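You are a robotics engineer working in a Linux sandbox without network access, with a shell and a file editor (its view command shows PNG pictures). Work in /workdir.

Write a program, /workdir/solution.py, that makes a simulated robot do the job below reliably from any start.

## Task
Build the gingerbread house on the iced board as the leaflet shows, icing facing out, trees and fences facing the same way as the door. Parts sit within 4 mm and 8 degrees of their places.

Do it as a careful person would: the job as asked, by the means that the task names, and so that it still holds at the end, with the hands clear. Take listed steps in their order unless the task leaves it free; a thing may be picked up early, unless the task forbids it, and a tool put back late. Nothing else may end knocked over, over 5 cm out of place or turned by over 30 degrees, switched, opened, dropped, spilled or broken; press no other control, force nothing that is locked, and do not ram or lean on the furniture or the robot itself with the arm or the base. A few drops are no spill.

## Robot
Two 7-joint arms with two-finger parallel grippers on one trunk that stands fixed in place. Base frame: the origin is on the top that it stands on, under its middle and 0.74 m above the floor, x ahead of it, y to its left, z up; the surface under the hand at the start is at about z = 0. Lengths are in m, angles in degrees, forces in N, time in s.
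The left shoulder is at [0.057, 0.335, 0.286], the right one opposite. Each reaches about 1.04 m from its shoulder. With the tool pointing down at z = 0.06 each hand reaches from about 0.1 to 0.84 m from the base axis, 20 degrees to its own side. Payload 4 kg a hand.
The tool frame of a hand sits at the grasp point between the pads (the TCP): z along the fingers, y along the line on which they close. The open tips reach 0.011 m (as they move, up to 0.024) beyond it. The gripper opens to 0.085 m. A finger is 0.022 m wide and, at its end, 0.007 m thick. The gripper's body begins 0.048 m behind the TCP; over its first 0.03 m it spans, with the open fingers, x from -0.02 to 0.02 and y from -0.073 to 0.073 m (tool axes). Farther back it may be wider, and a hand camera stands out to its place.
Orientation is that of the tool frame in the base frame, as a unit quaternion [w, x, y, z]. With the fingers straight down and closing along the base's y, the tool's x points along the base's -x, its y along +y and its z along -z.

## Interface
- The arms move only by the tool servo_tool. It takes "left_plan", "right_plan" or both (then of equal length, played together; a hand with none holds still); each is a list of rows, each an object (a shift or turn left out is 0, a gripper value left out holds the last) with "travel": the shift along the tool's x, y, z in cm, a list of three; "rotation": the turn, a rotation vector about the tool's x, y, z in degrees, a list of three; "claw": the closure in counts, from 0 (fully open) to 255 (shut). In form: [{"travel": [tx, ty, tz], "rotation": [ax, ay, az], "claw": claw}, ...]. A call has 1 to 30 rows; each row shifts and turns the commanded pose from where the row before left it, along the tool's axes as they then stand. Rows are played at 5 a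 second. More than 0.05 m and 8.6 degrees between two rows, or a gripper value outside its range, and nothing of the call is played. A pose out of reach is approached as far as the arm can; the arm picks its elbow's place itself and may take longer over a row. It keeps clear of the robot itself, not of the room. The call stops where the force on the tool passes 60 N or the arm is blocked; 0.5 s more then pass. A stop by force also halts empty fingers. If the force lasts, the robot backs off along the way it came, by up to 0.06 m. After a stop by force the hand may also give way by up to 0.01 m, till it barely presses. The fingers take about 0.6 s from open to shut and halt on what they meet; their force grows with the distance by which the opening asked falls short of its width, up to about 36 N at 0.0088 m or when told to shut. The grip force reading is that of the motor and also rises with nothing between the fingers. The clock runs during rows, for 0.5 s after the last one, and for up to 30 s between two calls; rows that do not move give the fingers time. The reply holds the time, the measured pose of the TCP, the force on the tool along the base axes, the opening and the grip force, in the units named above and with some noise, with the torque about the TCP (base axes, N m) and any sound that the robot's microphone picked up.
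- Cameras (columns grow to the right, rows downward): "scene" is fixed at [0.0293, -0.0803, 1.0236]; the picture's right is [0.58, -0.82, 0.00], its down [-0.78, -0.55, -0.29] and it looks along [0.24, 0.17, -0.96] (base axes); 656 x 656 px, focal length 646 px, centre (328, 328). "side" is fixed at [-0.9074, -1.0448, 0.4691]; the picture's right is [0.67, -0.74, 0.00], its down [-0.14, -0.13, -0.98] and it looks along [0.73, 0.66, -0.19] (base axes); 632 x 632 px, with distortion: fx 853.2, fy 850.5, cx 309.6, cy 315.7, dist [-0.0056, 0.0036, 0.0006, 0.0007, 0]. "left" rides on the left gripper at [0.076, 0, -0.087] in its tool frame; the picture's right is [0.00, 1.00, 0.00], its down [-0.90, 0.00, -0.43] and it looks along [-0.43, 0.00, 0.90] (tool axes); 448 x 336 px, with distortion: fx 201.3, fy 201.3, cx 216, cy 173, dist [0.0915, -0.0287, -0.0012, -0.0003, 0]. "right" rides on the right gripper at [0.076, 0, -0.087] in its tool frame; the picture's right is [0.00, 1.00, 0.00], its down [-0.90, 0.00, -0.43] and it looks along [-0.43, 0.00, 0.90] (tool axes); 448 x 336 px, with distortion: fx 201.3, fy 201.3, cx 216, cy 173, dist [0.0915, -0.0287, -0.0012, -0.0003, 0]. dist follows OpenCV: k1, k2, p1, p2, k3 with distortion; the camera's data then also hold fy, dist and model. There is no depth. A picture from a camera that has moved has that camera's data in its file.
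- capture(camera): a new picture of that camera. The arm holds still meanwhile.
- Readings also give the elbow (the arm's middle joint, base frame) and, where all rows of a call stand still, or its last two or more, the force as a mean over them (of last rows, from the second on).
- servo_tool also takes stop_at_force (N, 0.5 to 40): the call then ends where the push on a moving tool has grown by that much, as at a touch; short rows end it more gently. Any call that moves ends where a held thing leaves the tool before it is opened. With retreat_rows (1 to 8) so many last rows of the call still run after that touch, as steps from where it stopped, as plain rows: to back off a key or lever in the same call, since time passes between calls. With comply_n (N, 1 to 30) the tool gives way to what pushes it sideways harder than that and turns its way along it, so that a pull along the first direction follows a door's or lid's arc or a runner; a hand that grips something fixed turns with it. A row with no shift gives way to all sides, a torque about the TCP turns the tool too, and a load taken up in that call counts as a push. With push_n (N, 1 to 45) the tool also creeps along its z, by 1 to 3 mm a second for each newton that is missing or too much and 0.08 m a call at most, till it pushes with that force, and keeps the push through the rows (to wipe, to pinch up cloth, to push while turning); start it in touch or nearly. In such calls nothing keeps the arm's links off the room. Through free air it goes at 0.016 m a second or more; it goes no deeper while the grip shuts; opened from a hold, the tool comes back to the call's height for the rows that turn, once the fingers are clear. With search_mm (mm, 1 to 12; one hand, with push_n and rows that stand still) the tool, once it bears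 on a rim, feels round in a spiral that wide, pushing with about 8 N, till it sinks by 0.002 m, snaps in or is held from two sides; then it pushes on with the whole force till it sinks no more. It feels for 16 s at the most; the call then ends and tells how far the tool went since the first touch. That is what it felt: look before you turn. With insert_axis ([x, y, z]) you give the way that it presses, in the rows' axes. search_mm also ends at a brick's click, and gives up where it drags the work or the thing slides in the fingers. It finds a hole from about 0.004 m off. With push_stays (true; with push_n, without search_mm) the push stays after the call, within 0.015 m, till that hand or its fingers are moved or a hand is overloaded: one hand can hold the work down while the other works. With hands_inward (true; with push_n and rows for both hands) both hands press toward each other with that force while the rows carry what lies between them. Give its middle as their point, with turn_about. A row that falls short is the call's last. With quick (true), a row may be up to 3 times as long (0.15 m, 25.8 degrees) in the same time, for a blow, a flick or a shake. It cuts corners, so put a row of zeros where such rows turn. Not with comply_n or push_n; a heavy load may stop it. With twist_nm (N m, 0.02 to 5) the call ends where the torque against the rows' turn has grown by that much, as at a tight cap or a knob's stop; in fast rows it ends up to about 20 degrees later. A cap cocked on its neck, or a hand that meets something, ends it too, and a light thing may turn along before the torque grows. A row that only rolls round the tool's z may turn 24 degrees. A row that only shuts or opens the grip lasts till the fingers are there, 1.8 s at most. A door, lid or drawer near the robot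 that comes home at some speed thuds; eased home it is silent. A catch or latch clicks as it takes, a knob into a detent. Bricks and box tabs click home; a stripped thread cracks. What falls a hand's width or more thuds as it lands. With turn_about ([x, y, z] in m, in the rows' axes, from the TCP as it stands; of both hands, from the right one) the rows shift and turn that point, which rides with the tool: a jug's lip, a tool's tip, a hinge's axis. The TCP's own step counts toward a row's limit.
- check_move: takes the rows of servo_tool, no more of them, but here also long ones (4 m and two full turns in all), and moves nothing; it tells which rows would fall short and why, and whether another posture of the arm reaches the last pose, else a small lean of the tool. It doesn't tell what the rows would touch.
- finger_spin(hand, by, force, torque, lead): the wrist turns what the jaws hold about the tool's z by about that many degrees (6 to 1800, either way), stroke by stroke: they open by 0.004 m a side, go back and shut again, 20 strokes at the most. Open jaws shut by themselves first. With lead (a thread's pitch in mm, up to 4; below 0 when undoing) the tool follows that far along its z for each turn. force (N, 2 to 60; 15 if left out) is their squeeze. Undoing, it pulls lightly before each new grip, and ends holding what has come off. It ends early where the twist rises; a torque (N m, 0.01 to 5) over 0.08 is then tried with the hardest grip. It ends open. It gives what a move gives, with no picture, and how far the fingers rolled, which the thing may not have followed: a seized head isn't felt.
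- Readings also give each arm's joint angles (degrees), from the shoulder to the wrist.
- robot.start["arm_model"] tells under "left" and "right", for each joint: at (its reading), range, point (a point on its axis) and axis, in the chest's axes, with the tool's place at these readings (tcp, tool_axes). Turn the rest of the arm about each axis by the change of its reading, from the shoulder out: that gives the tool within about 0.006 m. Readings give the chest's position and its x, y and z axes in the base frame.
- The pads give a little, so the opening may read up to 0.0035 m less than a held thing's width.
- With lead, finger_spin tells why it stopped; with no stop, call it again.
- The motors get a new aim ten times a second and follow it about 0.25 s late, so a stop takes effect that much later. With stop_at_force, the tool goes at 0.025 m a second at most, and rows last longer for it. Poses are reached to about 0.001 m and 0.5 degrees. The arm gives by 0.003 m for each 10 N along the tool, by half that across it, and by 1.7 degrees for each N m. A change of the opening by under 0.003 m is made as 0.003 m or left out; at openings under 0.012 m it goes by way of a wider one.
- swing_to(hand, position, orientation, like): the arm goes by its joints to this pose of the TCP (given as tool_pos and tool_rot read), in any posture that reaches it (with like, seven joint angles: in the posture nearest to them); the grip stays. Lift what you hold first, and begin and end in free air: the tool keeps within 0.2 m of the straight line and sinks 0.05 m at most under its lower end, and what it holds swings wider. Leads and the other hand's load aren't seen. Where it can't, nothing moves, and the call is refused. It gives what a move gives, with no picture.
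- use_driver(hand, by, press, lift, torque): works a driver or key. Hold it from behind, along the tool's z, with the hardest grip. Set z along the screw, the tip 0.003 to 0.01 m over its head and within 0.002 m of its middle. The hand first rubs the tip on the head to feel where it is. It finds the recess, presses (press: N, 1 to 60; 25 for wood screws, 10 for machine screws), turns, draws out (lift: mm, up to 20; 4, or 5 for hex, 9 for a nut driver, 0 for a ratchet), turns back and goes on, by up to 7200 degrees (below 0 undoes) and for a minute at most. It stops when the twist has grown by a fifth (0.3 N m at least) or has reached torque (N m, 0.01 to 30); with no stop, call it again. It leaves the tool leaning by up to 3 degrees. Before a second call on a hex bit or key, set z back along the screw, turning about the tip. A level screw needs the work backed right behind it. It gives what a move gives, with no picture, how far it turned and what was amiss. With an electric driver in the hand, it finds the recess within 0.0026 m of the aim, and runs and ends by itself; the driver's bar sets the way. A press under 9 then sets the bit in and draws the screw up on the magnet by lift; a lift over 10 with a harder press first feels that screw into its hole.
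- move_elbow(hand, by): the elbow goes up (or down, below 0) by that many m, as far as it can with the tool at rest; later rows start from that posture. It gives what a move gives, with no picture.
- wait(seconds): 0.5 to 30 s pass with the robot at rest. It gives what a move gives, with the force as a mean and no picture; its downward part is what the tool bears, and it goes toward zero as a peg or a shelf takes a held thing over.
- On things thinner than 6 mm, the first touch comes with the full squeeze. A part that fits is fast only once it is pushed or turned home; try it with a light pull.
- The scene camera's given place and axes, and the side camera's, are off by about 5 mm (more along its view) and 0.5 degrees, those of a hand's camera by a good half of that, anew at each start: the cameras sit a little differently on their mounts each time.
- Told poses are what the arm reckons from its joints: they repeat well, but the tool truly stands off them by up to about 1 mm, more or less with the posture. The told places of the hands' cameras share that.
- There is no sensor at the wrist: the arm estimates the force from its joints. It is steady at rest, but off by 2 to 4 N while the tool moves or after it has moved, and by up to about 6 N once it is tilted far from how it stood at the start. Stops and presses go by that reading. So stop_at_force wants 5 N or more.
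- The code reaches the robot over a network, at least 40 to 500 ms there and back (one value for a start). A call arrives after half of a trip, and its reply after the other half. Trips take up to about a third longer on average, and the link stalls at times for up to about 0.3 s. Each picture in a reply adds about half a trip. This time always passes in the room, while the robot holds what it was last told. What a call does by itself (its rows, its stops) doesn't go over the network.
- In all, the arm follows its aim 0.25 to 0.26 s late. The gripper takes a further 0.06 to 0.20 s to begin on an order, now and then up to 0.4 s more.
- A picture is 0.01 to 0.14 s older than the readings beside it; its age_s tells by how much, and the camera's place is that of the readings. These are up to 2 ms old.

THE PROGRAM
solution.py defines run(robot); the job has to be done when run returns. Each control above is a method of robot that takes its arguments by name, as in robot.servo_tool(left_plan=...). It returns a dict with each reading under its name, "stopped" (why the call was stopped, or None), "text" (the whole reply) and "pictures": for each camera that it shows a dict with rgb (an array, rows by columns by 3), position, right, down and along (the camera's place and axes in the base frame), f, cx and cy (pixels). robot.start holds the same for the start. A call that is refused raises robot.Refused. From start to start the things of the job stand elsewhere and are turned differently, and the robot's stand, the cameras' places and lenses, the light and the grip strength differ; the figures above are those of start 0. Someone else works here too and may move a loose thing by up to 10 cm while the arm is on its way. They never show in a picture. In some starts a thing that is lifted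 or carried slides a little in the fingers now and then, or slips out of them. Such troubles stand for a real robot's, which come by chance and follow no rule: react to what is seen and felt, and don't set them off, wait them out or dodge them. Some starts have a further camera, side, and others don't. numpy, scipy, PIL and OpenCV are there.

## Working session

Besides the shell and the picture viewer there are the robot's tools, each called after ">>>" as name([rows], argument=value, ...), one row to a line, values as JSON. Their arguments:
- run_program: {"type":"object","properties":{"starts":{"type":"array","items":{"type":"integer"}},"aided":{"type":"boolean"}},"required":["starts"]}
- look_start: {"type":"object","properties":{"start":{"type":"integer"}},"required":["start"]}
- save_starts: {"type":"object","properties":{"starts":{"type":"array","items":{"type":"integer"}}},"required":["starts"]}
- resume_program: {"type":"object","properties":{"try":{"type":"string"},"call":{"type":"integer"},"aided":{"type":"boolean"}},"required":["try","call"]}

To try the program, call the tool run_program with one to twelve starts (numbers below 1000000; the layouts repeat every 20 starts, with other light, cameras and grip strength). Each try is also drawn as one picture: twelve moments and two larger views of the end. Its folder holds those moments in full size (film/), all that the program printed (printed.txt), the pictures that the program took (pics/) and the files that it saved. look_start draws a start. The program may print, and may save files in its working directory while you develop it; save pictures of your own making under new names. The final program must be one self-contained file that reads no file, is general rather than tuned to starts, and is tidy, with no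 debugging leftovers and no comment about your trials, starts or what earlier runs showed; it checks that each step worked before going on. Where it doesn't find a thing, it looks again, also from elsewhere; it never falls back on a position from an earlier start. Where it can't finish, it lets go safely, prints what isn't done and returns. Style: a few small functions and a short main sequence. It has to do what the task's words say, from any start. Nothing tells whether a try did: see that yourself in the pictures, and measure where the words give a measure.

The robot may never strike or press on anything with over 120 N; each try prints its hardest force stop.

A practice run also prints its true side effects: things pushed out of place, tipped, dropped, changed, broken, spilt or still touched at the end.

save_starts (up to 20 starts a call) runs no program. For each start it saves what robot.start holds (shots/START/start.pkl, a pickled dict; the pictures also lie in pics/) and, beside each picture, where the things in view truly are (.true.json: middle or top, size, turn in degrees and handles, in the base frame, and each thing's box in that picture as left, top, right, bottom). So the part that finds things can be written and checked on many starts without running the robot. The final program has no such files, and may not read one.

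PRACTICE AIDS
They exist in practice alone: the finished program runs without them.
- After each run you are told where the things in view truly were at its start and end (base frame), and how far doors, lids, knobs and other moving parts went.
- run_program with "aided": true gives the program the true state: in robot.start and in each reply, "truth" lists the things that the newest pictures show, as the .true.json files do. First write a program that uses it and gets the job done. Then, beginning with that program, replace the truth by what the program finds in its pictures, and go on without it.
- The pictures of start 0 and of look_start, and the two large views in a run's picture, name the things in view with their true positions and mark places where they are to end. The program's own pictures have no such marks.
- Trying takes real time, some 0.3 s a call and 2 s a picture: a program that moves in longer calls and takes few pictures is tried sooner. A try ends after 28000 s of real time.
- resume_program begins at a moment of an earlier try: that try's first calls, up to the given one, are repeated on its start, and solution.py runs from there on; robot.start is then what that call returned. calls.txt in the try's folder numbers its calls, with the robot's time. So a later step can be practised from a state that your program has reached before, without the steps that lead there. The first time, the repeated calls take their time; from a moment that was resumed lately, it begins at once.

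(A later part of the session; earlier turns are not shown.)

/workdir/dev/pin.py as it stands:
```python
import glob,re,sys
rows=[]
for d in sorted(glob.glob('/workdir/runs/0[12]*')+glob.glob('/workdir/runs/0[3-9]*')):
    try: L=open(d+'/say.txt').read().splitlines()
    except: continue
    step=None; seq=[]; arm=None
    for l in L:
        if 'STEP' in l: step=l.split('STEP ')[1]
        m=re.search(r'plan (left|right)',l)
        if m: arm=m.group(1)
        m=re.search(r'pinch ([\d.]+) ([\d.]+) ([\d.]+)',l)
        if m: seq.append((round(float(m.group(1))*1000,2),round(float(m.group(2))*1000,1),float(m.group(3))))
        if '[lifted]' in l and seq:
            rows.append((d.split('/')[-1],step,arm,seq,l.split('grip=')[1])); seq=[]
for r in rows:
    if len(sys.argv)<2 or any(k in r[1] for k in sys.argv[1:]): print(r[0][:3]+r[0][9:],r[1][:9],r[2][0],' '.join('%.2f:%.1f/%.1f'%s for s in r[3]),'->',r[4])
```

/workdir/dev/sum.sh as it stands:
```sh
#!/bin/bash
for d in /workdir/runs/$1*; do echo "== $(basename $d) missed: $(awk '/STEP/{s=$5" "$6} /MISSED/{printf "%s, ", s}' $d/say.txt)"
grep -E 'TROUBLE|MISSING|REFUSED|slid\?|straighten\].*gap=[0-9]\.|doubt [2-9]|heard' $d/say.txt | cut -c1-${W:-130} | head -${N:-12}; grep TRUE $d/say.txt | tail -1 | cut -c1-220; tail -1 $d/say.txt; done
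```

>>> run_program(starts=[36,37,38,39,45,47,40,43], aided=true)

```text
start 36: the program ran to its end; ended at 1219 s after 623 calls; force stops 0; side effects: none; picture: runs/031_start36/film.png
truly, at the start (base frame, m): iced board middle [0.39, -0.044, 0.009], turned -91.0 degrees; door gable middle [0.454, 0.166, 0.059], turned -92.0 degrees; window gable middle [0.459, 0.305, 0.059], turned -92.0 degrees; gingerbread wall middle [0.4, 0.308, 0.038], turned -92.0 degrees; biscuit tree middle [0.467, -0.194, 0.041], turned -90.0 degrees; biscuit fence middle [0.407, -0.222, 0.025], turned -90.0 degrees; gingerbread wall middle [0.394, 0.168, 0.038], turned -92.0 degrees; biscuit tree middle [0.467, -0.27, 0.041], turned -90.0 degrees; biscuit fence middle [0.406, -0.322, 0.025], turned -90.0 degrees; red lollipop middle [0.314, -0.324, 0.008], turned -138.0 degrees; roof slab middle [0.254, 0.315, 0.012], turned -149.0 degrees; roof slab middle [0.216, 0.149, 0.012], turned -78.0 degrees; biscuit chimney middle [0.195, -0.222, 0.019], turned -53.0 degrees; biscuit rack middle [0.437, -0.272, 0.009], turned -90.0 degrees; gingerbread leaflet middle [0.627, -0.051, 0.133], turned -89.0 degrees; biscuit rack middle [0.427, 0.237, 0.009], turned -92.0 degrees
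truly, at the end (base frame, m): iced board middle [0.39, -0.044, 0.009], turned -91.0 degrees; door gable middle [0.38, -0.044, 0.059], turned -92.0 degrees; window gable middle [0.471, -0.046, 0.059], turned 89.0 degrees; gingerbread wall middle [0.425, -0.087, 0.038], turned -1.0 degrees; biscuit tree middle [0.34, 0.023, 0.041], turned -91.0 degrees; biscuit fence middle [0.297, 0.011, 0.025], turned -91.0 degrees; gingerbread wall middle [0.426, -0.003, 0.038], turned 179.0 degrees; biscuit tree middle [0.337, -0.109, 0.041], turned -91.0 degrees; biscuit fence middle [0.295, -0.094, 0.025], turned -91.0 degrees; red lollipop middle [0.338, -0.069, 0.04], turned 89.0 degrees; roof slab middle [0.424, -0.079, 0.098], turned -92.0 degrees; roof slab middle [0.426, -0.011, 0.098], turned -92.0 degrees; biscuit chimney middle [0.424, -0.045, 0.128], turned -92.0 degrees; piston rod middle [0.275, -0.54, 0.05], turned -90.0 degrees; star disc middle [0.275, -0.468, 0.033], turned -90.0 degrees; parts holder middle [0.275, -0.5, 0.016], turned -90.0 degrees
1219 #623 p156 cpu 177
The house is built.

start 37: the program ran to its end; ended at 1477 s after 677 calls; force stops 0; side effects: none; picture: runs/031_start37/film.png
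truly, at the start (base frame, m): iced board middle [0.361, -0.039, 0.009], turned 90.0 degrees; door gable middle [0.436, 0.171, 0.059], turned -95.0 degrees; window gable middle [0.447, 0.311, 0.059], turned -95.0 degrees; gingerbread wall middle [0.387, 0.316, 0.038], turned -95.0 degrees; biscuit tree middle [0.336, -0.202, 0.041], turned -87.0 degrees; biscuit fence middle [0.278, -0.233, 0.025], turned -87.0 degrees; gingerbread wall middle [0.376, 0.176, 0.038], turned -95.0 degrees; biscuit tree middle [0.34, -0.278, 0.041], turned -87.0 degrees; biscuit fence middle [0.283, -0.333, 0.025], turned -87.0 degrees; red lollipop middle [0.186, -0.069, 0.008], turned -96.0 degrees; roof slab middle [0.252, 0.349, 0.012], turned -40.0 degrees; roof slab middle [0.145, 0.097, 0.012], turned 172.0 degrees; biscuit chimney middle [0.423, -0.343, 0.019], turned 70.0 degrees; biscuit rack middle [0.412, 0.244, 0.009], turned -95.0 degrees; gingerbread leaflet middle [0.599, 0.007, 0.133], turned -87.0 degrees; biscuit rack middle [0.31, -0.282, 0.009], turned -87.0 degrees
truly, at the end (base frame, m): iced board middle [0.361, -0.039, 0.009], turned 90.0 degrees; door gable middle [0.371, -0.04, 0.059], turned 90.0 degrees; window gable middle [0.28, -0.039, 0.059], turned -91.0 degrees; gingerbread wall middle [0.325, 0.002, 0.038], turned 180.0 degrees; biscuit tree middle [0.412, -0.106, 0.041], turned 89.0 degrees; biscuit fence middle [0.454, -0.093, 0.025], turned 90.0 degrees; gingerbread wall middle [0.325, -0.08, 0.038], turned -1.0 degrees; biscuit tree middle [0.413, 0.026, 0.041], turned 90.0 degrees; biscuit fence middle [0.455, 0.011, 0.025], turned 90.0 degrees; red lollipop middle [0.413, -0.014, 0.04], turned -2.0 degrees; roof slab middle [0.326,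 -0.005, 0.098], turned -91.0 degrees; roof slab middle [0.326, -0.074, 0.098], turned 89.0 degrees; biscuit chimney middle [0.325, -0.039, 0.128], turned 89.0 degrees; piston rod middle [0.275, -0.54, 0.05], turned -90.0 degrees; star disc middle [0.275, -0.468, 0.033], turned -90.0 degrees; parts holder middle [0.275, -0.5, 0.016], turned -90.0 degrees
door gable: the gable has slipped out
1477 #677 p176 cpu 212
The house is built.

start 38: the program ran to its end; ended at 1239 s after 611 calls; force stops 0; side effects: none; picture: runs/031_start38/film.png
truly, at the start (base frame, m): iced board middle [0.39, -0.131, 0.009], turned -98.0 degrees; door gable middle [0.46, 0.107, 0.059], turned -95.0 degrees; window gable middle [0.472, 0.247, 0.059], turned -95.0 degrees; gingerbread wall middle [0.412, 0.252, 0.038], turned -95.0 degrees; biscuit tree middle [0.448, -0.32, 0.041], turned -90.0 degrees; biscuit fence middle [0.388, -0.348, 0.025], turned -90.0 degrees; gingerbread wall middle [0.4, 0.113, 0.038], turned -95.0 degrees; biscuit tree middle [0.448, -0.396, 0.041], turned -90.0 degrees; biscuit fence middle [0.388, -0.448, 0.025], turned -90.0 degrees; red lollipop middle [0.291, -0.36, 0.008], turned 130.0 degrees; roof slab middle [0.175, 0.224, 0.012], turned 179.0 degrees; roof slab middle [0.158, -0.003, 0.012], turned -127.0 degrees; biscuit chimney middle [0.177, -0.314, 0.019], turned 47.0 degrees; biscuit rack middle [0.418, -0.398, 0.009], turned -90.0 degrees; gingerbread leaflet middle [0.63, -0.116, 0.133], turned -89.0 degrees; chilled dough log middle [0.415, -0.55, 0.04], turned -90.0 degrees
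truly, at the end (base frame, m): iced board middle [0.39, -0.131, 0.009], turned -98.0 degrees; door gable middle [0.38, -0.129, 0.059], turned -98.0 degrees; window gable middle [0.469, -0.143, 0.059], turned 82.0 degrees; gingerbread wall middle [0.419, -0.177, 0.038], turned -8.0 degrees; biscuit tree middle [0.348, -0.059, 0.041], turned -98.0 degrees; biscuit fence middle [0.304, -0.065, 0.025], turned -98.0 degrees; gingerbread wall middle [0.431, -0.095, 0.038], turned 172.0 degrees; biscuit tree middle [0.329, -0.189, 0.041], turned -98.0 degrees; biscuit fence middle [0.29, -0.168, 0.025], turned -98.0 degrees; red lollipop middle [0.335, -0.149, 0.04], turned 51.0 degrees; roof slab middle [0.42, -0.17, 0.098], turned -99.0 degrees; roof slab middle [0.43, -0.102, 0.098], turned -99.0 degrees; biscuit chimney middle [0.425, -0.136, 0.128], turned 81.0 degrees; piston rod middle [0.275, -0.64, 0.05], turned -90.0 degrees; star disc middle [0.275, -0.568, 0.033], turned -90.0 degrees; parts holder middle [0.275, -0.6, 0.016], turned -90.0 degrees
1239 #611 p160 cpu 171
The house is built.

start 39: the program ran to its end; ended at 1997 s after 902 calls; force stops 0; side effects: none; picture: runs/031_start39/film.png
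truly, at the start (base frame, m): iced board middle [0.399, -0.038, 0.009], turned -89.0 degrees; door gable middle [0.455, 0.176, 0.059], turned -98.0 degrees; window gable middle [0.474, 0.315, 0.059], turned -98.0 degrees; gingerbread wall middle [0.415, 0.323, 0.038], turned -98.0 degrees; biscuit tree middle [0.415, -0.182, 0.041], turned -90.0 degrees; biscuit fence middle [0.355, -0.21, 0.025], turned -90.0 degrees; gingerbread wall middle [0.395, 0.185, 0.038], turned -98.0 degrees; biscuit tree middle [0.415, -0.258, 0.041], turned -90.0 degrees; biscuit fence middle [0.355, -0.31, 0.025], turned -90.0 degrees; red lollipop middle [0.236, -0.383, 0.008], turned 136.0 degrees; roof slab middle [0.28, 0.329, 0.012], turned 100.0 degrees; roof slab middle [0.274, 0.128, 0.012], turned -71.0 degrees; biscuit chimney middle [0.17, -0.195, 0.019], turned -98.0 degrees; biscuit rack middle [0.385, -0.26, 0.009], turned -90.0 degrees; gingerbread leaflet middle [0.629, -0.03, 0.133], turned -90.0 degrees; biscuit rack middle [0.435, 0.25, 0.009], turned -98.0 degrees
truly, at the end (base frame, m): iced board middle [0.399, -0.038, 0.009], turned -89.0 degrees; door gable middle [0.389, -0.038, 0.059], turned -89.0 degrees; window gable middle [0.479, -0.037, 0.059], turned 91.0 degrees; gingerbread wall middle [0.435, -0.079, 0.038], turned 1.0 degrees; biscuit tree middle [0.346, 0.028, 0.041], turned -89.0 degrees; biscuit fence middle [0.304, 0.013, 0.025], turned -89.0 degrees; gingerbread wall middle [0.434, 0.004, 0.038], turned -179.0 degrees; biscuit tree middle [0.348, -0.104, 0.041], turned -89.0 degrees; biscuit fence middle [0.306, -0.091, 0.025], turned -89.0 degrees; red lollipop middle [0.347, -0.065, 0.04], turned 74.0 degrees; roof slab middle [0.434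, -0.072, 0.098], turned -89.0 degrees; roof slab middle [0.434, -0.003, 0.098], turned -89.0 degrees; biscuit chimney middle [0.434, -0.038, 0.128], turned -89.0 degrees; piston rod middle [0.275, -0.54, 0.05], turned -90.0 degrees; star disc middle [0.275, -0.468, 0.033], turned -90.0 degrees; parts holder middle [0.275, -0.5, 0.016], turned -90.0 degrees
right roof slab: the roof slab is not where it was
lollipop: there is no way for the lollipop
lollipop: there is no way for the lollipop
lollipop: there is no way for the lollipop
1997 #902 p243 cpu 345
The house is built.

start 45: the program ran to its end; ended at 1251 s after 626 calls; force stops 0; side effects: none; picture: runs/031_start45/film.png
truly, at the start (base frame, m): iced board middle [0.365, -0.03, 0.009], turned -90.0 degrees; door gable middle [0.462, 0.175, 0.059], turned -92.0 degrees; window gable middle [0.467, 0.315, 0.059], turned -92.0 degrees; gingerbread wall middle [0.407, 0.317, 0.038], turned -92.0 degrees; biscuit tree middle [0.34, -0.177, 0.041], turned -59.0 degrees; biscuit fence middle [0.303, -0.232, 0.025], turned -59.0 degrees; gingerbread wall middle [0.402, 0.177, 0.038], turned -92.0 degrees; biscuit tree middle [0.379, -0.242, 0.041], turned -59.0 degrees; biscuit fence middle [0.355, -0.318, 0.025], turned -59.0 degrees; red lollipop middle [0.488, -0.24, 0.008], turned -14.0 degrees; roof slab middle [0.142, 0.198, 0.012], turned 145.0 degrees; roof slab middle [0.284, 0.14, 0.012], turned -91.0 degrees; biscuit chimney middle [0.196, -0.148, 0.019], turned -137.0 degrees; biscuit rack middle [0.354, -0.26, 0.009], turned -59.0 degrees; biscuit rack middle [0.435, 0.246, 0.009], turned -92.0 degrees; gingerbread leaflet middle [0.629, -0.03, 0.133], turned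 -90.0 degrees
truly, at the end (base frame, m): iced board middle [0.365, -0.03, 0.009], turned -90.0 degrees; door gable middle [0.354, -0.03, 0.059], turned -90.0 degrees; window gable middle [0.445, -0.03, 0.059], turned 90.0 degrees; gingerbread wall middle [0.401, -0.072, 0.038], turned 0.0 degrees; biscuit tree middle [0.313, 0.036, 0.041], turned -90.0 degrees; biscuit fence middle [0.271, 0.023, 0.025], turned -90.0 degrees; gingerbread wall middle [0.4, 0.012, 0.038], turned 180.0 degrees; biscuit tree middle [0.313, -0.096, 0.041], turned -90.0 degrees; biscuit fence middle [0.271, -0.081, 0.025], turned -90.0 degrees; red lollipop middle [0.315, -0.057, 0.04], turned 60.0 degrees; roof slab middle [0.4, -0.064, 0.098], turned -90.0 degrees; roof slab middle [0.399, 0.005, 0.098], turned -90.0 degrees; biscuit chimney middle [0.402, -0.03, 0.128], turned -90.0 degrees; piston rod middle [0.275, -0.54, 0.05], turned -90.0 degrees; star disc middle [0.275, -0.468, 0.033], turned -90.0 degrees; parts holder middle [0.275, -0.5, 0.016], turned -90.0 degrees
1251 #626 p156 cpu 172
The house is built.

start 47: the program ran to its end; ended at 1273 s after 621 calls; force stops 0; side effects: none; picture: runs/031_start47/film.png
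truly, at the start (base frame, m): iced board middle [0.35, 0.03, 0.009], turned -88.0 degrees; door gable middle [0.371, 0.221, 0.059], turned -101.0 degrees; window gable middle [0.399, 0.358, 0.059], turned -101.0 degrees; gingerbread wall middle [0.34, 0.37, 0.038], turned -101.0 degrees; biscuit tree middle [0.389, -0.113, 0.041], turned -84.0 degrees; biscuit fence middle [0.333, -0.147, 0.025], turned -84.0 degrees; gingerbread wall middle [0.313, 0.233, 0.038], turned -101.0 degrees; biscuit tree middle [0.397, -0.188, 0.041], turned -84.0 degrees; biscuit fence middle [0.343, -0.247, 0.025], turned -84.0 degrees; red lollipop middle [0.111, -0.09, 0.008], turned 142.0 degrees; roof slab middle [0.198, 0.38, 0.012], turned -83.0 degrees; roof slab middle [0.062, 0.119, 0.012], turned 96.0 degrees; biscuit chimney middle [0.143, -0.237, 0.019], turned -171.0 degrees; gingerbread leaflet middle [0.579, 0.067, 0.133], turned -91.0 degrees; biscuit rack middle [0.356, 0.295, 0.009], turned -101.0 degrees; biscuit rack middle [0.368, -0.194, 0.009], turned -84.0 degrees
truly, at the end (base frame, m): iced board middle [0.35, 0.03, 0.009], turned -88.0 degrees; door gable middle [0.34, 0.029, 0.059], turned -88.0 degrees; window gable middle [0.43, 0.031, 0.059], turned 91.0 degrees; gingerbread wall middle [0.386, -0.011, 0.038], turned 2.0 degrees; biscuit tree middle [0.295, 0.093, 0.041], turned -88.0 degrees; biscuit fence middle [0.254, 0.079, 0.025], turned -88.0 degrees; gingerbread wall middle [0.384, 0.072, 0.038], turned -178.0 degrees; biscuit tree middle [0.3, -0.039, 0.041], turned -88.0 degrees; biscuit fence middle [0.258, -0.025, 0.025], turned -88.0 degrees; red lollipop middle [0.298, 0.002, 0.04], turned 61.0 degrees; roof slab middle [0.386,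 -0.004, 0.098], turned 91.0 degrees; roof slab middle [0.383, 0.065, 0.098], turned -89.0 degrees; biscuit chimney middle [0.385, 0.03, 0.128], turned -89.0 degrees; piston rod middle [0.225, -0.49, 0.05], turned -90.0 degrees; press foot middle [0.315, -0.62, 0.013], turned -90.0 degrees; white piston middle [0.225, -0.73, 0.014], turned -90.0 degrees
1273 #621 p156 cpu 192
The house is built.

start 40: the program ran to its end; ended at 1183 s after 605 calls; force stops 0; side effects: none; picture: runs/031_start40/film.png
truly, at the start (base frame, m): iced board middle [0.346, 0.009, 0.009], turned -93.0 degrees; door gable middle [0.467, 0.25, 0.059], turned -86.0 degrees; window gable middle [0.458, 0.39, 0.059], turned -86.0 degrees; gingerbread wall middle [0.399, 0.386, 0.038], turned -86.0 degrees; biscuit tree middle [0.42, -0.17, 0.041], turned -115.0 degrees; biscuit fence middle [0.353, -0.169, 0.025], turned -115.0 degrees; gingerbread wall middle [0.407, 0.246, 0.038], turned -86.0 degrees; biscuit tree middle [0.387, -0.238, 0.041], turned -115.0 degrees; biscuit fence middle [0.311, -0.26, 0.025], turned -115.0 degrees; red lollipop middle [0.184, -0.1, 0.008], turned 176.0 degrees; roof slab middle [0.218, 0.361, 0.012], turned -126.0 degrees; roof slab middle [0.193, 0.206, 0.012], turned -164.0 degrees; biscuit chimney middle [0.487, -0.165, 0.019], turned -147.0 degrees; biscuit rack middle [0.433, 0.318, 0.009], turned -86.0 degrees; gingerbread leaflet middle [0.629, 0.02, 0.133], turned -90.0 degrees; biscuit rack middle [0.359, -0.227, 0.009], turned -115.0 degrees
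truly, at the end (base frame, m): iced board middle [0.346, 0.009, 0.009], turned -93.0 degrees; door gable middle [0.336, 0.009, 0.059], turned -93.0 degrees; window gable middle [0.427, 0.005, 0.059], turned 87.0 degrees; gingerbread wall middle [0.38, -0.034, 0.038], turned -3.0 degrees; biscuit tree middle [0.298, 0.077, 0.041], turned -93.0 degrees; biscuit fence middle [0.255, 0.066, 0.025], turned -92.0 degrees; gingerbread wall middle [0.384, 0.049, 0.038], turned 178.0 degrees; biscuit tree middle [0.292, -0.054, 0.041], turned -93.0 degrees; biscuit fence middle [0.25, -0.039, 0.025], turned -92.0 degrees; red lollipop middle [0.293, -0.014, 0.04], turned 56.0 degrees; roof slab middle [0.38, -0.027, 0.098], turned -93.0 degrees; roof slab middle [0.383, 0.042, 0.098], turned 87.0 degrees; biscuit chimney middle [0.382, 0.007, 0.128], turned -93.0 degrees; piston rod middle [0.275, -0.49, 0.05], turned -90.0 degrees; white piston middle [0.275, -0.73, 0.014], turned -90.0 degrees; press foot middle [0.365, -0.62, 0.013], turned -90.0 degrees
1183 #605 p158 cpu 167
The house is built.

start 43: the program ran to its end; ended at 1335 s after 698 calls; force stops 0; side effects: none; picture: runs/031_start43/film.png
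truly, at the start (base frame, m): iced board middle [0.357, -0.027, 0.009], turned -92.0 degrees; door gable middle [0.468, 0.205, 0.059], turned -95.0 degrees; window gable middle [0.48, 0.344, 0.059], turned -95.0 degrees; gingerbread wall middle [0.42, 0.35, 0.038], turned -95.0 degrees; biscuit tree middle [0.415, -0.182, 0.041], turned -90.0 degrees; biscuit fence middle [0.355, -0.21, 0.025], turned -90.0 degrees; gingerbread wall middle [0.409, 0.21, 0.038], turned -95.0 degrees; biscuit tree middle [0.415, -0.258, 0.041], turned -90.0 degrees; biscuit fence middle [0.355, -0.31, 0.025], turned -90.0 degrees; red lollipop middle [0.542, -0.375, 0.008], turned -109.0 degrees; roof slab middle [0.24, 0.293, 0.012], turned 66.0 degrees; roof slab middle [0.265, 0.158, 0.012], turned -57.0 degrees; biscuit chimney middle [0.23, -0.242, 0.019], turned -150.0 degrees; biscuit rack middle [0.444, 0.277, 0.009], turned -95.0 degrees; gingerbread leaflet middle [0.629, -0.03, 0.133], turned -90.0 degrees; biscuit rack middle [0.385, -0.26, 0.009], turned -90.0 degrees
truly, at the end (base frame, m): iced board middle [0.357, -0.027, 0.009], turned -92.0 degrees; door gable middle [0.347, -0.026, 0.059], turned -92.0 degrees; window gable middle [0.437, -0.03, 0.059], turned 88.0 degrees; gingerbread wall middle [0.391, -0.07, 0.038], turned -2.0 degrees; biscuit tree middle [0.308, 0.041, 0.041], turned -92.0 degrees; biscuit fence middle [0.265, 0.03, 0.025], turned -92.0 degrees; gingerbread wall middle [0.394, 0.013, 0.038], turned 177.0 degrees; biscuit tree middle [0.303, -0.09, 0.041], turned -92.0 degrees; biscuit fence middle [0.261, -0.074, 0.025], turned -92.0 degrees; red lollipop middle [0.304, -0.05, 0.04], turned 58.0 degrees; roof slab middle [0.392, -0.063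, 0.098], turned 87.0 degrees; roof slab middle [0.393, 0.006, 0.098], turned -93.0 degrees; biscuit chimney middle [0.393, -0.028, 0.128], turned -93.0 degrees; piston rod middle [0.275, -0.54, 0.05], turned -90.0 degrees; star disc middle [0.275, -0.468, 0.033], turned -90.0 degrees; parts holder middle [0.275, -0.5, 0.016], turned -90.0 degrees
1270 #639 p162   !! right stopped in row 4 (right hand): the force on the tool changed by as much as was asked
1276 #649 p166   !! right stopped in row 3 (right hand): the force on the tool changed by as much as was asked
1283 #659 p170   !! right stopped in row 4 (right hand): the force on the tool changed by as much as was asked
1335 #698 p183 cpu 214
The house is built.
```

```bash
cd /workdir/dev; ./sum.sh 031 | grep -v 'slid?\|PLACED'; python pin.py | grep '^031' | awk 'NF>8' | head -30
```

```text
== 031_start36 missed: 
 259 #116 p32 REFUSED it found no way there; nothing moved [  8.3   1.4 -40.2 102.9   1.1  76.  124.1] [ 80.  15.  12. 100.  40.  
1178 #606 p153   TRUE ga[0 0 1]/0 ga[ 1 -1  1]/0 wa[0 0 0]/0 wa[ 1 -1  0]/0 ro[0 0 0]/40 ro[ 0 -1  0]/40 ch[-1  0  0]/0 tr[1 0 0]/0 tr[0 0 0]/0 lo[0 0 0]/0 fe[0 1 0]/0 fe[0 0 0]/0
== 031_start37 missed: 
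 201 #69 p22 TROUBLE the gable has slipped out
1435 #662 p173   TRUE ga[ 0 -1  1]/0 ga[-1  0  1]/0 wa[-1  0  0]/0 wa[-1 -1  0]/0 ro[ 0 -2  0]/40 ro[0 1 0]/40 ch[-1  0  0]/0 tr[-1 -1  0]/0 tr[ 0 -1  0]/0 lo[ 0 -1  0]/0 fe[-1 -2  0]/0 fe[ 0 -2  0]/0
== 031_start38 missed: right wall, 
1187 #595 p157   TRUE ga[0 1 1]/0 ga[ 0 -1  1]/0 wa[1 0 0]/0 wa[0 0 0]/0 ro[1 1 0]/40 ro[ 0 -1  0]/40 ch[0 0 0]/0 tr[ 0 -1  0]/0 tr[0 0 0]/0 lo[0 1 0]/0 fe[0 1 0]/0 fe[0 1 0]/0
== 031_start39 missed: right fence, 
 625 #295 p79 TROUBLE the roof slab is not where it was
1113 #523 p136 REFUSED it found no way there; nothing moved [  60.7   26.6   58.8  121.7    3.7   70.9 -135.8] [ 94.  27.  23. 115
1113 #523 p136 TROUBLE there is no way for the lollipop
1266 #583 p153 REFUSED it found no way there; nothing moved [  59.9   27.    58.8  121.1    3.2   71.3 -134.2] [ 94.  27.  23. 115
1266 #583 p153 TROUBLE there is no way for the lollipop
1423 #645 p170 REFUSED it found no way there; nothing moved [  60.3   27.2   59.   121.2    3.2   71.1 -135. ] [ 94.  27.  23. 115
1423 #645 p170 TROUBLE there is no way for the lollipop
1811 #822 p221   TRUE ga[0 0 1]/0 ga[0 0 1]/0 wa[1 0 0]/0 wa[0 0 0]/0 ro[1 1 0]/40 ro[-1 -1  0]/40 ch[0 0 0]/1 tr[0 1 0]/0 tr[0 1 0]/0 lo[-2  2  0]/5 fe[0 1 0]/0 fe[0 1 0]/0
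== 031_start40 missed: 
1128 #587 p155   TRUE ga[ 0 -1  1]/0 ga[1 0 1]/0 wa[1 0 0]/0 wa[1 0 0]/0 ro[0 1 0]/40 ro[ 1 -1  0]/40 ch[1 0 0]/0 tr[ 0 -1  0]/0 tr[1 0 0]/0 lo[0 0 0]/0 fe[0 0 0]/0 fe[ 1 -1  0]/0
== 031_start43 missed: right fence, right fence, right fence, 
1263 #629 p158   watch doubt 2.62 [0.08 0.23 0.02] [  0.  58.  -2.  97. -50. 100. -52.]
1135 #596 p153   TRUE ga[0 0 1]/0 ga[ 0 -1  1]/0 wa[0 0 0]/0 wa[0 0 0]/0 ro[0 1 0]/40 ro[ 0 -1  0]/40 ch[ 0 -1  0]/0 tr[1 0 0]/0 tr[-1  0  0]/0 lo[2 2 0]/6 fe[0 1 0]/0 fe[0 1 0]/0
== 031_start45 missed: 
1203 #606 p153   TRUE ga[-1  0  1]/0 ga[0 0 1]/0 wa[0 0 0]/0 wa[ 1 -1  0]/0 ro[-1  2  0]/40 ro[ 0 -1  0]/40 ch[2 0 0]/0 tr[0 0 0]/0 tr[0 0 0]/0 lo[ 2 -1  0]/5 fe[0 1 0]/0 fe[0 1 0]/0
== 031_start47 missed: 
1220 #604 p153   TRUE ga[ 0 -1  1]/0 ga[ 0 -2  1]/0 wa[ 0 -1  0]/0 wa[ 0 -1  0]/0 ro[-1  0  0]/40 ro[ 0 -2  0]/40 ch[ 0 -1  0]/0 tr[-1 -1  0]/0 tr[ 0 -1  0]/0 lo[-1  0  0]/0 fe[0 0 0]/0 fe[0 0 0]/0
03136 window ga l 0.67:7.3/0.1 1.00:7.3/0.4 1.00:6.7/2.0 -> 1.7
03136 left wall r 0.67:7.3/0.0 1.00:6.7/0.9 1.00:6.7/2.4 -> 2.1
03136 right wal l 0.67:7.3/0.0 1.00:6.7/0.6 1.00:6.7/1.9 -> 2.1
03136 right tre r 0.67:7.3/0.1 1.00:6.7/0.3 1.00:6.7/2.2 -> 2.4
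03136 left fenc r 0.67:7.3/0.1 1.00:6.7/0.5 1.00:6.7/1.8 -> 1.8
03137 left tree l 0.67:6.7/1.4 1.00:6.7/1.5 1.00:6.7/2.6 -> 2.8
03143 left wall r 0.67:7.0/0.1 1.00:6.6/1.2 1.00:6.6/1.7 1.00:6.6/2.7 -> 2.1
03147 right fen l 0.67:7.2/0.0 1.00:7.2/1.5 1.00:7.2/2.9 -> 3.5
```

```bash
cd /workdir/runs/031_start37; grep -v 'found\|  board' say.txt | sed -n 5,45p | cut -c1-175; cd ../031_start39; awk '/STEP lollipop/{f=1} /STEP left fence/{f=0} f' say.txt | grep 'plan\|TROUBLE\|REFUSED\|lifted\|entry\|PLACED' | cut -c1-200
```

```text
 114 #45 p18 board [359.3 -39.6  18.8] ypr [89.5  0.   0.1] ['[-0.1 -1.  -5.4] ypr [-0.3  0.2  0.3]', '[ 1.3 -1.4  7.1] ypr [-0.2 -0.1 -0.1]', '[-1.1  2.7 -3.1] ypr [-0.2  0. 
 142 #49 p19   refit gable [ 1.   0.3 -0.1] ypr [-0.   0.1 -0. ] 114/117 err [-1.5  1.2 -0.5] tilt 0
 142 #49 p19   face False icing 0.35 red 0.98 seen 0.86
 142 #49 p19   plan left cost 1.5 tilt 0 [ 0.   0.  94.9] ypr [180.   0. 180.] [  23.   24.   -0.  107.    0.   49. -108.] [47. 31. -2. 97. -2. 49. 44.]
 163 #54 p20   refit gable [ 0.4 -0.9  0.1] ypr [-0. -0. -0.] 99/99 err [-2.1  0.3 -0.4] tilt 0
 166 #55 p20     [around] [-0.2  0.1  0.7] ypr [ 0.2  0.1 -0. ] F=[1.9, -0.5, 0.0] gap=22.4 grip=0.0
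 170 #58 p20     pinch 0.0006666666666666666 0.0073 0.9
 170 #58 p20     [shut] [-0.  -0.2  0.5] ypr [ 0.2  0.1 -0. ] F=[2.1, 0.1, -0.2] gap=7.3 grip=0.9
 172 #59 p20     [lifted] [ 0.2 -0.   0.6] ypr [ 0.2  0.1 -0. ] F=[-1.1, -1.0, -2.7] gap=6.7 grip=1.3
 184 #62 p20     [entry] [-0.6  0.3  0.6] ypr [-0.1 -0.2 -0.1] F=[-1.4, -1.5, -0.6] gap=6.7 grip=1.0
 199 #66 p20   watch doubt 0.47 [-0.23  0.01  0.06] [ 81.  24. -17. 124.  42.  71.  -0.]
 199 #68 p22   regard gable [ 0.4 -0.5  1.2] ypr [-0.   0.1 -0. ] 192/202 err [-0.5  0.8  0.4] tilt 3
 199 #68 p22     at [-1.6  1.  41.2] ypr [0.1 3.4 0.1] F [-1.4, -1.5, -0.6] grip 1.0
 201 #69 p22 TROUBLE the gable has slipped out
 314 #116 p37 board [359.2 -39.8  18.8] ypr [89.5 -0.   0. ] 3995/4430
 339 #120 p38   refit gable [-0.  -0.2 -0.1] ypr [ 0.1 -0.   0. ] 114/117 err [-1.6 -0.3 -0.3] tilt 0
 339 #120 p38   face False icing 0.01 red 0.00 seen 0.86
 348 #124 p39   refit gable [-1.1 -0.1 -0. ] ypr [0.1 0.  0. ] 108/110 err [-1.7 -1.4 -0.3] tilt 0
 348 #124 p39   face True icing 0.41 red 0.98 seen 0.86
 348 #124 p39   plan left cost 0.0 tilt 0 [-0.  -0.  94.9] ypr [  0.   0. 180.] [  50.   32.    0.   93.   -0.   55. -139.] [  47.   31.   -1.   97.   -2.   49. -136.]
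 370 #131 p40   refit gable [ 1.5  0.1 -0. ] ypr [0.1 0.  0.1] 99/99 err [-1.9  0.7 -0.2] tilt 0
 374 #132 p40     [around] [0.3 0.1 0.3] ypr [-0.1 -0.  -0.1] F=[3.0, 0.6, 0.7] gap=22.7 grip=0.0
 377 #135 p40     pinch 0.0006666666666666666 0.0073 1.9
 377 #135 p40     [shut] [0.2 0.1 0.3] ypr [-0.1 -0.  -0.1] F=[2.6, 0.2, 0.8] gap=7.3 grip=1.9
 379 #136 p40     [lifted] [ 0.   0.1 -0. ] ypr [-0.1 -0.  -0.1] F=[0.4, -0.6, -1.3] gap=6.7 grip=2.0
 382 #139 p40     [entry] [-0.2  0.2  0.3] ypr [-0.2 -0.1 -0.1] F=[0.0, -0.6, -2.6] gap=6.7 grip=1.9
 395 #143 p40   watch doubt 0.45 [-0.23  0.01  0.06] [ 81.  24. -17. 124.  42.  71.  -0.]
 395 #145 p42   regard gable [0.8 0.2 1.1] ypr [-0.   0.2 -0.1] 195/205 err [-1.7  0.   0.5] tilt 4
 395 #145 p42     at [-2.4 -0.2 41.5] ypr [ 0.2  3.8 -0.1] F [0.0, -0.6, -2.6] grip 1.9
 397 #148 p44   regard gable [-0.4  0.1 -0.1] ypr [-0.   0.1 -0.1] 170/204 err [-1.3  0.2  0.5] tilt 3
 397 #148 p44     at [-1.7  0.7 19.3] ypr [0.2 3.4 0. ] F [0.6, -1.5, -0.6] grip 1.8
 399 #149 p44     [poised] [ 0.1 -0.5 -0.1] ypr [-0.2  0.  -0. ] F=[0.7, -1.0, 0.4] gap=6.7 grip=1.5
 402 #150 p44     [in] [0.3 0.1 0.5] ypr [-0.2  0.1 -0. ] F=[0.2, 0.2, 0.9] gap=6.7 grip=2.0
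 402 #152 p46   regard gable [-0.8  0.4 -1. ] ypr [ 0.   0.7 -0. ] 153/160 err [-1.6  0.9 -0.1] tilt 1
 402 #152 p46     at [-0.7 -0.2  4.6] ypr [ 0.2  0.7 -0. ] F [0.2, 0.2, 0.9] grip 2.0
 404 #153 p46     [seated] [-0.2 -0.2 -0.1] ypr [-0.2 -0.1 -0. ] F=[-1.0, -1.8, 1.2] gap=6.7 grip=2.2
 404 #155 p48   regard gable [ 0.7  0.4 -0.1] ypr [-0.  -0.5 -0. ] 150/156 err [-0.8 -0.1 -0.1] tilt 0
 404 #155 p48     at [-0.6  0.2  0.6] ypr [ 0.2 -0.4  0. ] F [-1.0, -1.8, 1.2] grip 2.2
 407 #159 p50   regard gable [ 0.3  0.2 -1. ] ypr [-0.   0.4 -0.1] 216/216 err [-2.1  0.6 -0.1] tilt 0
 407 #159 p50   PLACED door gable 0.7 mm 0.2 deg [-0.5 -0.  -0.5] ypr [ 0.2  0.1 -0.1]
 407 #159 p50   TRUE ga[ 0 -1  1]/0
1076 #513 p135   plan right cost 5.8 tilt 37 [36.5  0.  58. ] ypr [180. -45. 180.] [  49.   46.   45.  128.  -11.   47. -130.] [ 94.  39.  23. 118.  43.  45.  40.]
1111 #521 p136     [lifted] [ 0.6 -0.2  0. ] ypr [ 0.1 -0.   0.1] F=[-1.5, -0.9, -0.8] gap=21.7 grip=40.4
1113 #523 p136 REFUSED it found no way there; nothing moved [  60.7   26.6   58.8  121.7    3.7   70.9 -135.8] [ 94.  27.  23. 115.  41.  58.  50.]
1113 #523 p136 TROUBLE there is no way for the lollipop
1218 #573 p152   plan right cost 5.8 tilt 37 [36.5 -0.1 57.9] ypr [180. -45. 180.] [  48.   46.   45.  127.  -11.   48. -129.] [ 94.  39.  23. 118.  43.  45.  40.]
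1263 #581 p153     [lifted] [-0.3  0.2 -0.3] ypr [-0.3 -0.   0. ] F=[-0.2, -0.6, -2.3] gap=21.7 grip=40.0
1266 #583 p153 REFUSED it found no way there; nothing moved [  59.9   27.    58.8  121.1    3.2   71.3 -134.2] [ 94.  27.  23. 115.  41.  58.  50.]
1266 #583 p153 TROUBLE there is no way for the lollipop
1374 #635 p169   plan right cost 5.9 tilt 37 [36.8  0.  57.6] ypr [180. -45. 180.] [  49.   46.   45.  128.  -11.   48. -130.] [ 94.  39.  23. 118.  43.  45.  40.]
1421 #643 p170     [lifted] [-0.3 -0.6 -0.1] ypr [-0.  -0.2  0. ] F=[-0.4, -0.6, -0.8] gap=21.7 grip=40.9
1423 #645 p170 REFUSED it found no way there; nothing moved [  60.3   27.2   59.   121.2    3.2   71.1 -135. ] [ 94.  27.  23. 115.  41.  58.  50.]
1423 #645 p170 TROUBLE there is no way for the lollipop
1524 #695 p186   plan right cost 5.8 tilt 29 [42.6 -0.1 52.1] ypr [180. -53. 180.] [  33.   35.   27.  132.    3.   40. -145.] [ 98.  45.  24. 117.  46.  50.  34.]
1568 #703 p187     [lifted] [-0.5 -0.3  0.2] ypr [ 0.  -0.1  0.1] F=[-1.6, -1.1, -1.4] gap=21.7 grip=40.6
1584 #706 p187     [entry] [-0.9  0.1  0.5] ypr [-0.1 -0.1  0. ] F=[-1.3, 3.0, 1.0] gap=21.7 grip=40.2
1607 #727 p197   PLACED lollipop 2.2 mm 3.6 deg [-0.1  0.1 -0.1] ypr [-0.2 -3.6 -0. ]
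```

```bash
cd /workdir/runs; for r in 031_start43 031_start45 031_start39 031_start36 031_start40; do echo $r; awk '/STEP lollipop/{f=1} /STEP left fence/{f=0} f' $r/say.txt | grep 'plan\|seated\|  at \|PLACED\|regard' | (grep -B4 PLACED; true) | cut -c16-170| sed 's/  */ /g';  awk '/STEP lollipop/{f=1} /STEP left fence/{f=0} f' $r/say.txt | grep plan | tail -1 | cut -c16-110;  awk '/STEP right fence/{f=1} f' $r/say.txt | grep -i 'over lolli\|AMISS\|PLACED lolli\|regard lolli' | cut -c16-150 | sed 's/  */ /g' | tail -8; done
```

```text
031_start43
 [seated] [0.2 0.3 0.8] ypr [-0. 0.1 0.1] F=[0.8, 1.2, 1.3] gap=21.5 grip=22.2
 regard lollipop [0.2 0.3 0.2] ypr [-0.1 -0.4 0.3] 40/46 err [-0.7 0.9 -0.7] tilt 1
 at [-0.2 0.6 0.1] ypr [-0.1 -0.4 0.5] F [0.8, 1.2, 1.3] grip 22.2
 regard lollipop [ 1. -0.7 -0.4] ypr [ 0.1 -1.2 -1.1] 82/97 err [-0.5 0.8 -0.1] tilt 0
 PLACED lollipop 0.4 mm 1.7 deg [ 1. -0.1 -0.3] ypr [-0.1 -1.6 -0.6]
  plan right cost 5.9 tilt 22 [48.   0.  44.3] ypr [-180.  -60. -180.] [ 10.  32.  14. 126.  -7
 regard lollipop [-0.3 0.2 -0. ] ypr [0. 0.4 0.3] 30/30 err [ 0.8 1.3 -0.3] tilt 1
 regard lollipop [ 0.8 0.1 -0.2] ypr [-0. -0.8 -0.1] 18/19 err [ 0.8 1.2 -0.6] tilt 1
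 regard lollipop [-0.2 0.2 -0.4] ypr [-0. -0.2 0.4] 16/16 err [ 0.9 1.2 -0.6] tilt 0
 regard lollipop [-1. -0.1 -0.1] ypr [ 0. 0.8 -0.4] 41/42 err [0.5 0.6 0.3] tilt 0
 PLACED lollipop 0.5 mm 0.5 deg [ 0.5 0.4 -0. ] ypr [ 0.1 -0.5 0. ]
 over lollipop [-0.2 0.2 0. ] ypr [0. 0. 0.3] 88/90 err [ 0.7 -0.9 0.3] tilt 0
 PLACED lollipop 0.5 mm 0.5 deg [0.3 0.7 0. ] ypr [ 0.1 -0.4 0.3]
 PLACED lollipop 0.5 mm 0.5 deg [0.3 0.7 0. ] ypr [ 0.1 -0.4 0.3]
031_start45
 [seated] [0.7 0. 0.1] ypr [ 0.2 -0.1 -0.2] F=[-0.1, 2.2, 2.4] gap=21.8 grip=31.2
 regard lollipop [0.1 0.2 0.2] ypr [-0.1 0.1 0.2] 33/37 err [1.7 0.2 0.3] tilt 0
 at [ 1. 0.4 -0.1] ypr [ 0. -0.5 0.6] F [-0.1, 2.2, 2.4] grip 31.2
 regard lollipop [-0.6 -0.7 0.2] ypr [-0.1 3.1 -2. ] 61/72 err [0. 0.9 0.4] tilt 5
 PLACED lollipop 2.6 mm 3.0 deg [ 0.9 -0.3 0. ] ypr [-0.1 2.6 -1.4]
  plan right cost 4.7 tilt 22 [47.7  0.  45.3] ypr [-180.  -60. -180.] [-28.  40. -31. 115.  -6
 over lollipop [ 0.2 -0.1 0.1] ypr [ 0. 0.5 -0.1] 70/79 err [1. 0. 0.5] tilt 5
 PLACED lollipop 3.0 mm 3.5 deg [ 1.1 -0.4 0.1] ypr [-0.1 3.1 -1.5]
 PLACED lollipop 3.0 mm 3.5 deg [ 1.1 -0.4 0.1] ypr [-0.1 3.1 -1.5]
031_start39
 [seated] [-0.1 0.1 0.1] ypr [ 0. -0. -0.1] F=[-0.5, 1.0, 0.0] gap=21.7 grip=40.5
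 regard lollipop [-0.1 0.7 0.4] ypr [-0.1 -0.1 1.1] 38/44 err [ 1.3 -1.2 -1.5] tilt 1
 at [-0.7 1.2 0. ] ypr [-0. 0. 1.3] F [-0.5, 1.0, 0.0] grip 40.5
 regard lollipop [-0.1 -1. -0. ] ypr [-0.1 -3.6 -1.3] 55/63 err [ 1.3 -1.3 -0.6] tilt 5
 PLACED lollipop 2.2 mm 3.6 deg [-0.1 0.1 -0.1] ypr [-0.2 -3.6 -0. ]
  plan right cost 5.8 tilt 29 [42.6 -0.1 52.1] ypr [180. -53. 180.] [  33.   35.   27.  132.   
 regard lollipop [ 0.3 0.4 -0.4] ypr [-0. -0.6 -0. ] 62/69 err [ 0.2 -0.4 -1.7] tilt 1
 regard lollipop [ 0.4 -0.3 -0.2] ypr [ 0. -0.4 0. ] 53/56 err [ 0.2 0.1 -2. ] tilt 0
 regard lollipop [ 0.4 -0.2 0.1] ypr [ 0. -0.5 -0.5] 38/39 err [-0.3 0.9 -2.5] tilt 1
 regard lollipop [ 0.8 0.1 -0.1] ypr [ 0. -0. 0.4] 65/73 err [ 0.4 0.5 -0.7] tilt 0
 PLACED lollipop 0.5 mm 1.2 deg [ 0.3 0.1 -0.2] ypr [ 0.4 -1.2 0.2]
 over lollipop [ 0.2 -0.7 0.1] ypr [ 0. 0.2 -1. ] 92/100 err [ 0.6 -1.2 -0.6] tilt 0
 PLACED lollipop 0.2 mm 1.3 deg [ 0.5 -0.6 -0.1] ypr [ 0.4 -1. -0.8]
 PLACED lollipop 0.2 mm 1.3 deg [ 0.5 -0.6 -0.1] ypr [ 0.4 -1. -0.8]
031_start36
 [seated] [-0.5 -0.6 -0.1] ypr [ 0.1 -0.3 0.1] F=[1.6, 1.2, -0.2] gap=21.6 grip=24.0
 regard lollipop [ 0.4 -0.1 -0.2] ypr [-0. -0.4 -0.5] 59/70 err [ 1.1 -1.5 -2.6] tilt 0
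 at [ 0.2 -0.3 0.7] ypr [-0.1 -0.4 -0.3] F [1.6, 1.2, -0.2] grip 24.0
 regard lollipop [-0.5 -0.1 -0.8] ypr [-0.2 -0.1 -0.6] 88/98 err [ 0.6 -1.2 -1.3] tilt 1
 PLACED lollipop 0.3 mm 1.0 deg [ 0. -0.3 -0.1] ypr [-0.2 -0.5 -0.8]
  plan left cost 5.3 tilt 29 [42.8  0.  51.9] ypr [-180.  -53. -180.] [ 83.  50.  13.  87.  12.
 over lollipop [ 0.6 -1.2 0.2] ypr [ 0. -0.1 -0.8] 98/104 err [-0.1 0.1 -1.2] tilt 0
 PLACED lollipop 0.6 mm 1.7 deg [ 0.6 -1.5 0.1] ypr [-0.2 -0.6 -1.6]
 PLACED lollipop 0.6 mm 1.7 deg [ 0.6 -1.5 0.1] ypr [-0.2 -0.6 -1.6]
031_start40
 [seated] [ 0.5 -0. -0.2] ypr [ 0.1 -0. -0. ] F=[1.0, -0.3, -1.3] gap=21.6 grip=35.6
 regard lollipop [-1.8 0.2 0.2] ypr [-0. 1.4 0.1] 37/46 err [-0.2 1.1 0.7] tilt 0
 at [-2.1 0.2 0.7] ypr [-0.1 1.1 0.1] F [1.0, -0.3, -1.3] grip 35.6
 regard lollipop [ 2.5 -0.2 -0.6] ypr [ 0.1 -2.2 -0.3] 72/78 err [0.8 0.4 1.1] tilt 0
 PLACED lollipop 0.5 mm 1.1 deg [0.3 0.1 0.1] ypr [ 0. -1.1 -0.2]
  plan right cost 5.0 tilt 22 [48.  -0.  44.5] ypr [180. -60. 180.] [  97.   41.   40.  116.  -
 over lollipop [ 0.5 -0.7 0. ] ypr [ 0. 0. -0.7] 97/105 err [-0.1 -1.3 1.1] tilt 0
 PLACED lollipop 0.2 mm 1.4 deg [ 0.7 -0.6 0.1] ypr [ 0. -1.1 -0.8]
 PLACED lollipop 0.2 mm 1.4 deg [ 0.7 -0.6 0.1] ypr [ 0. -1.1 -0.8]
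```

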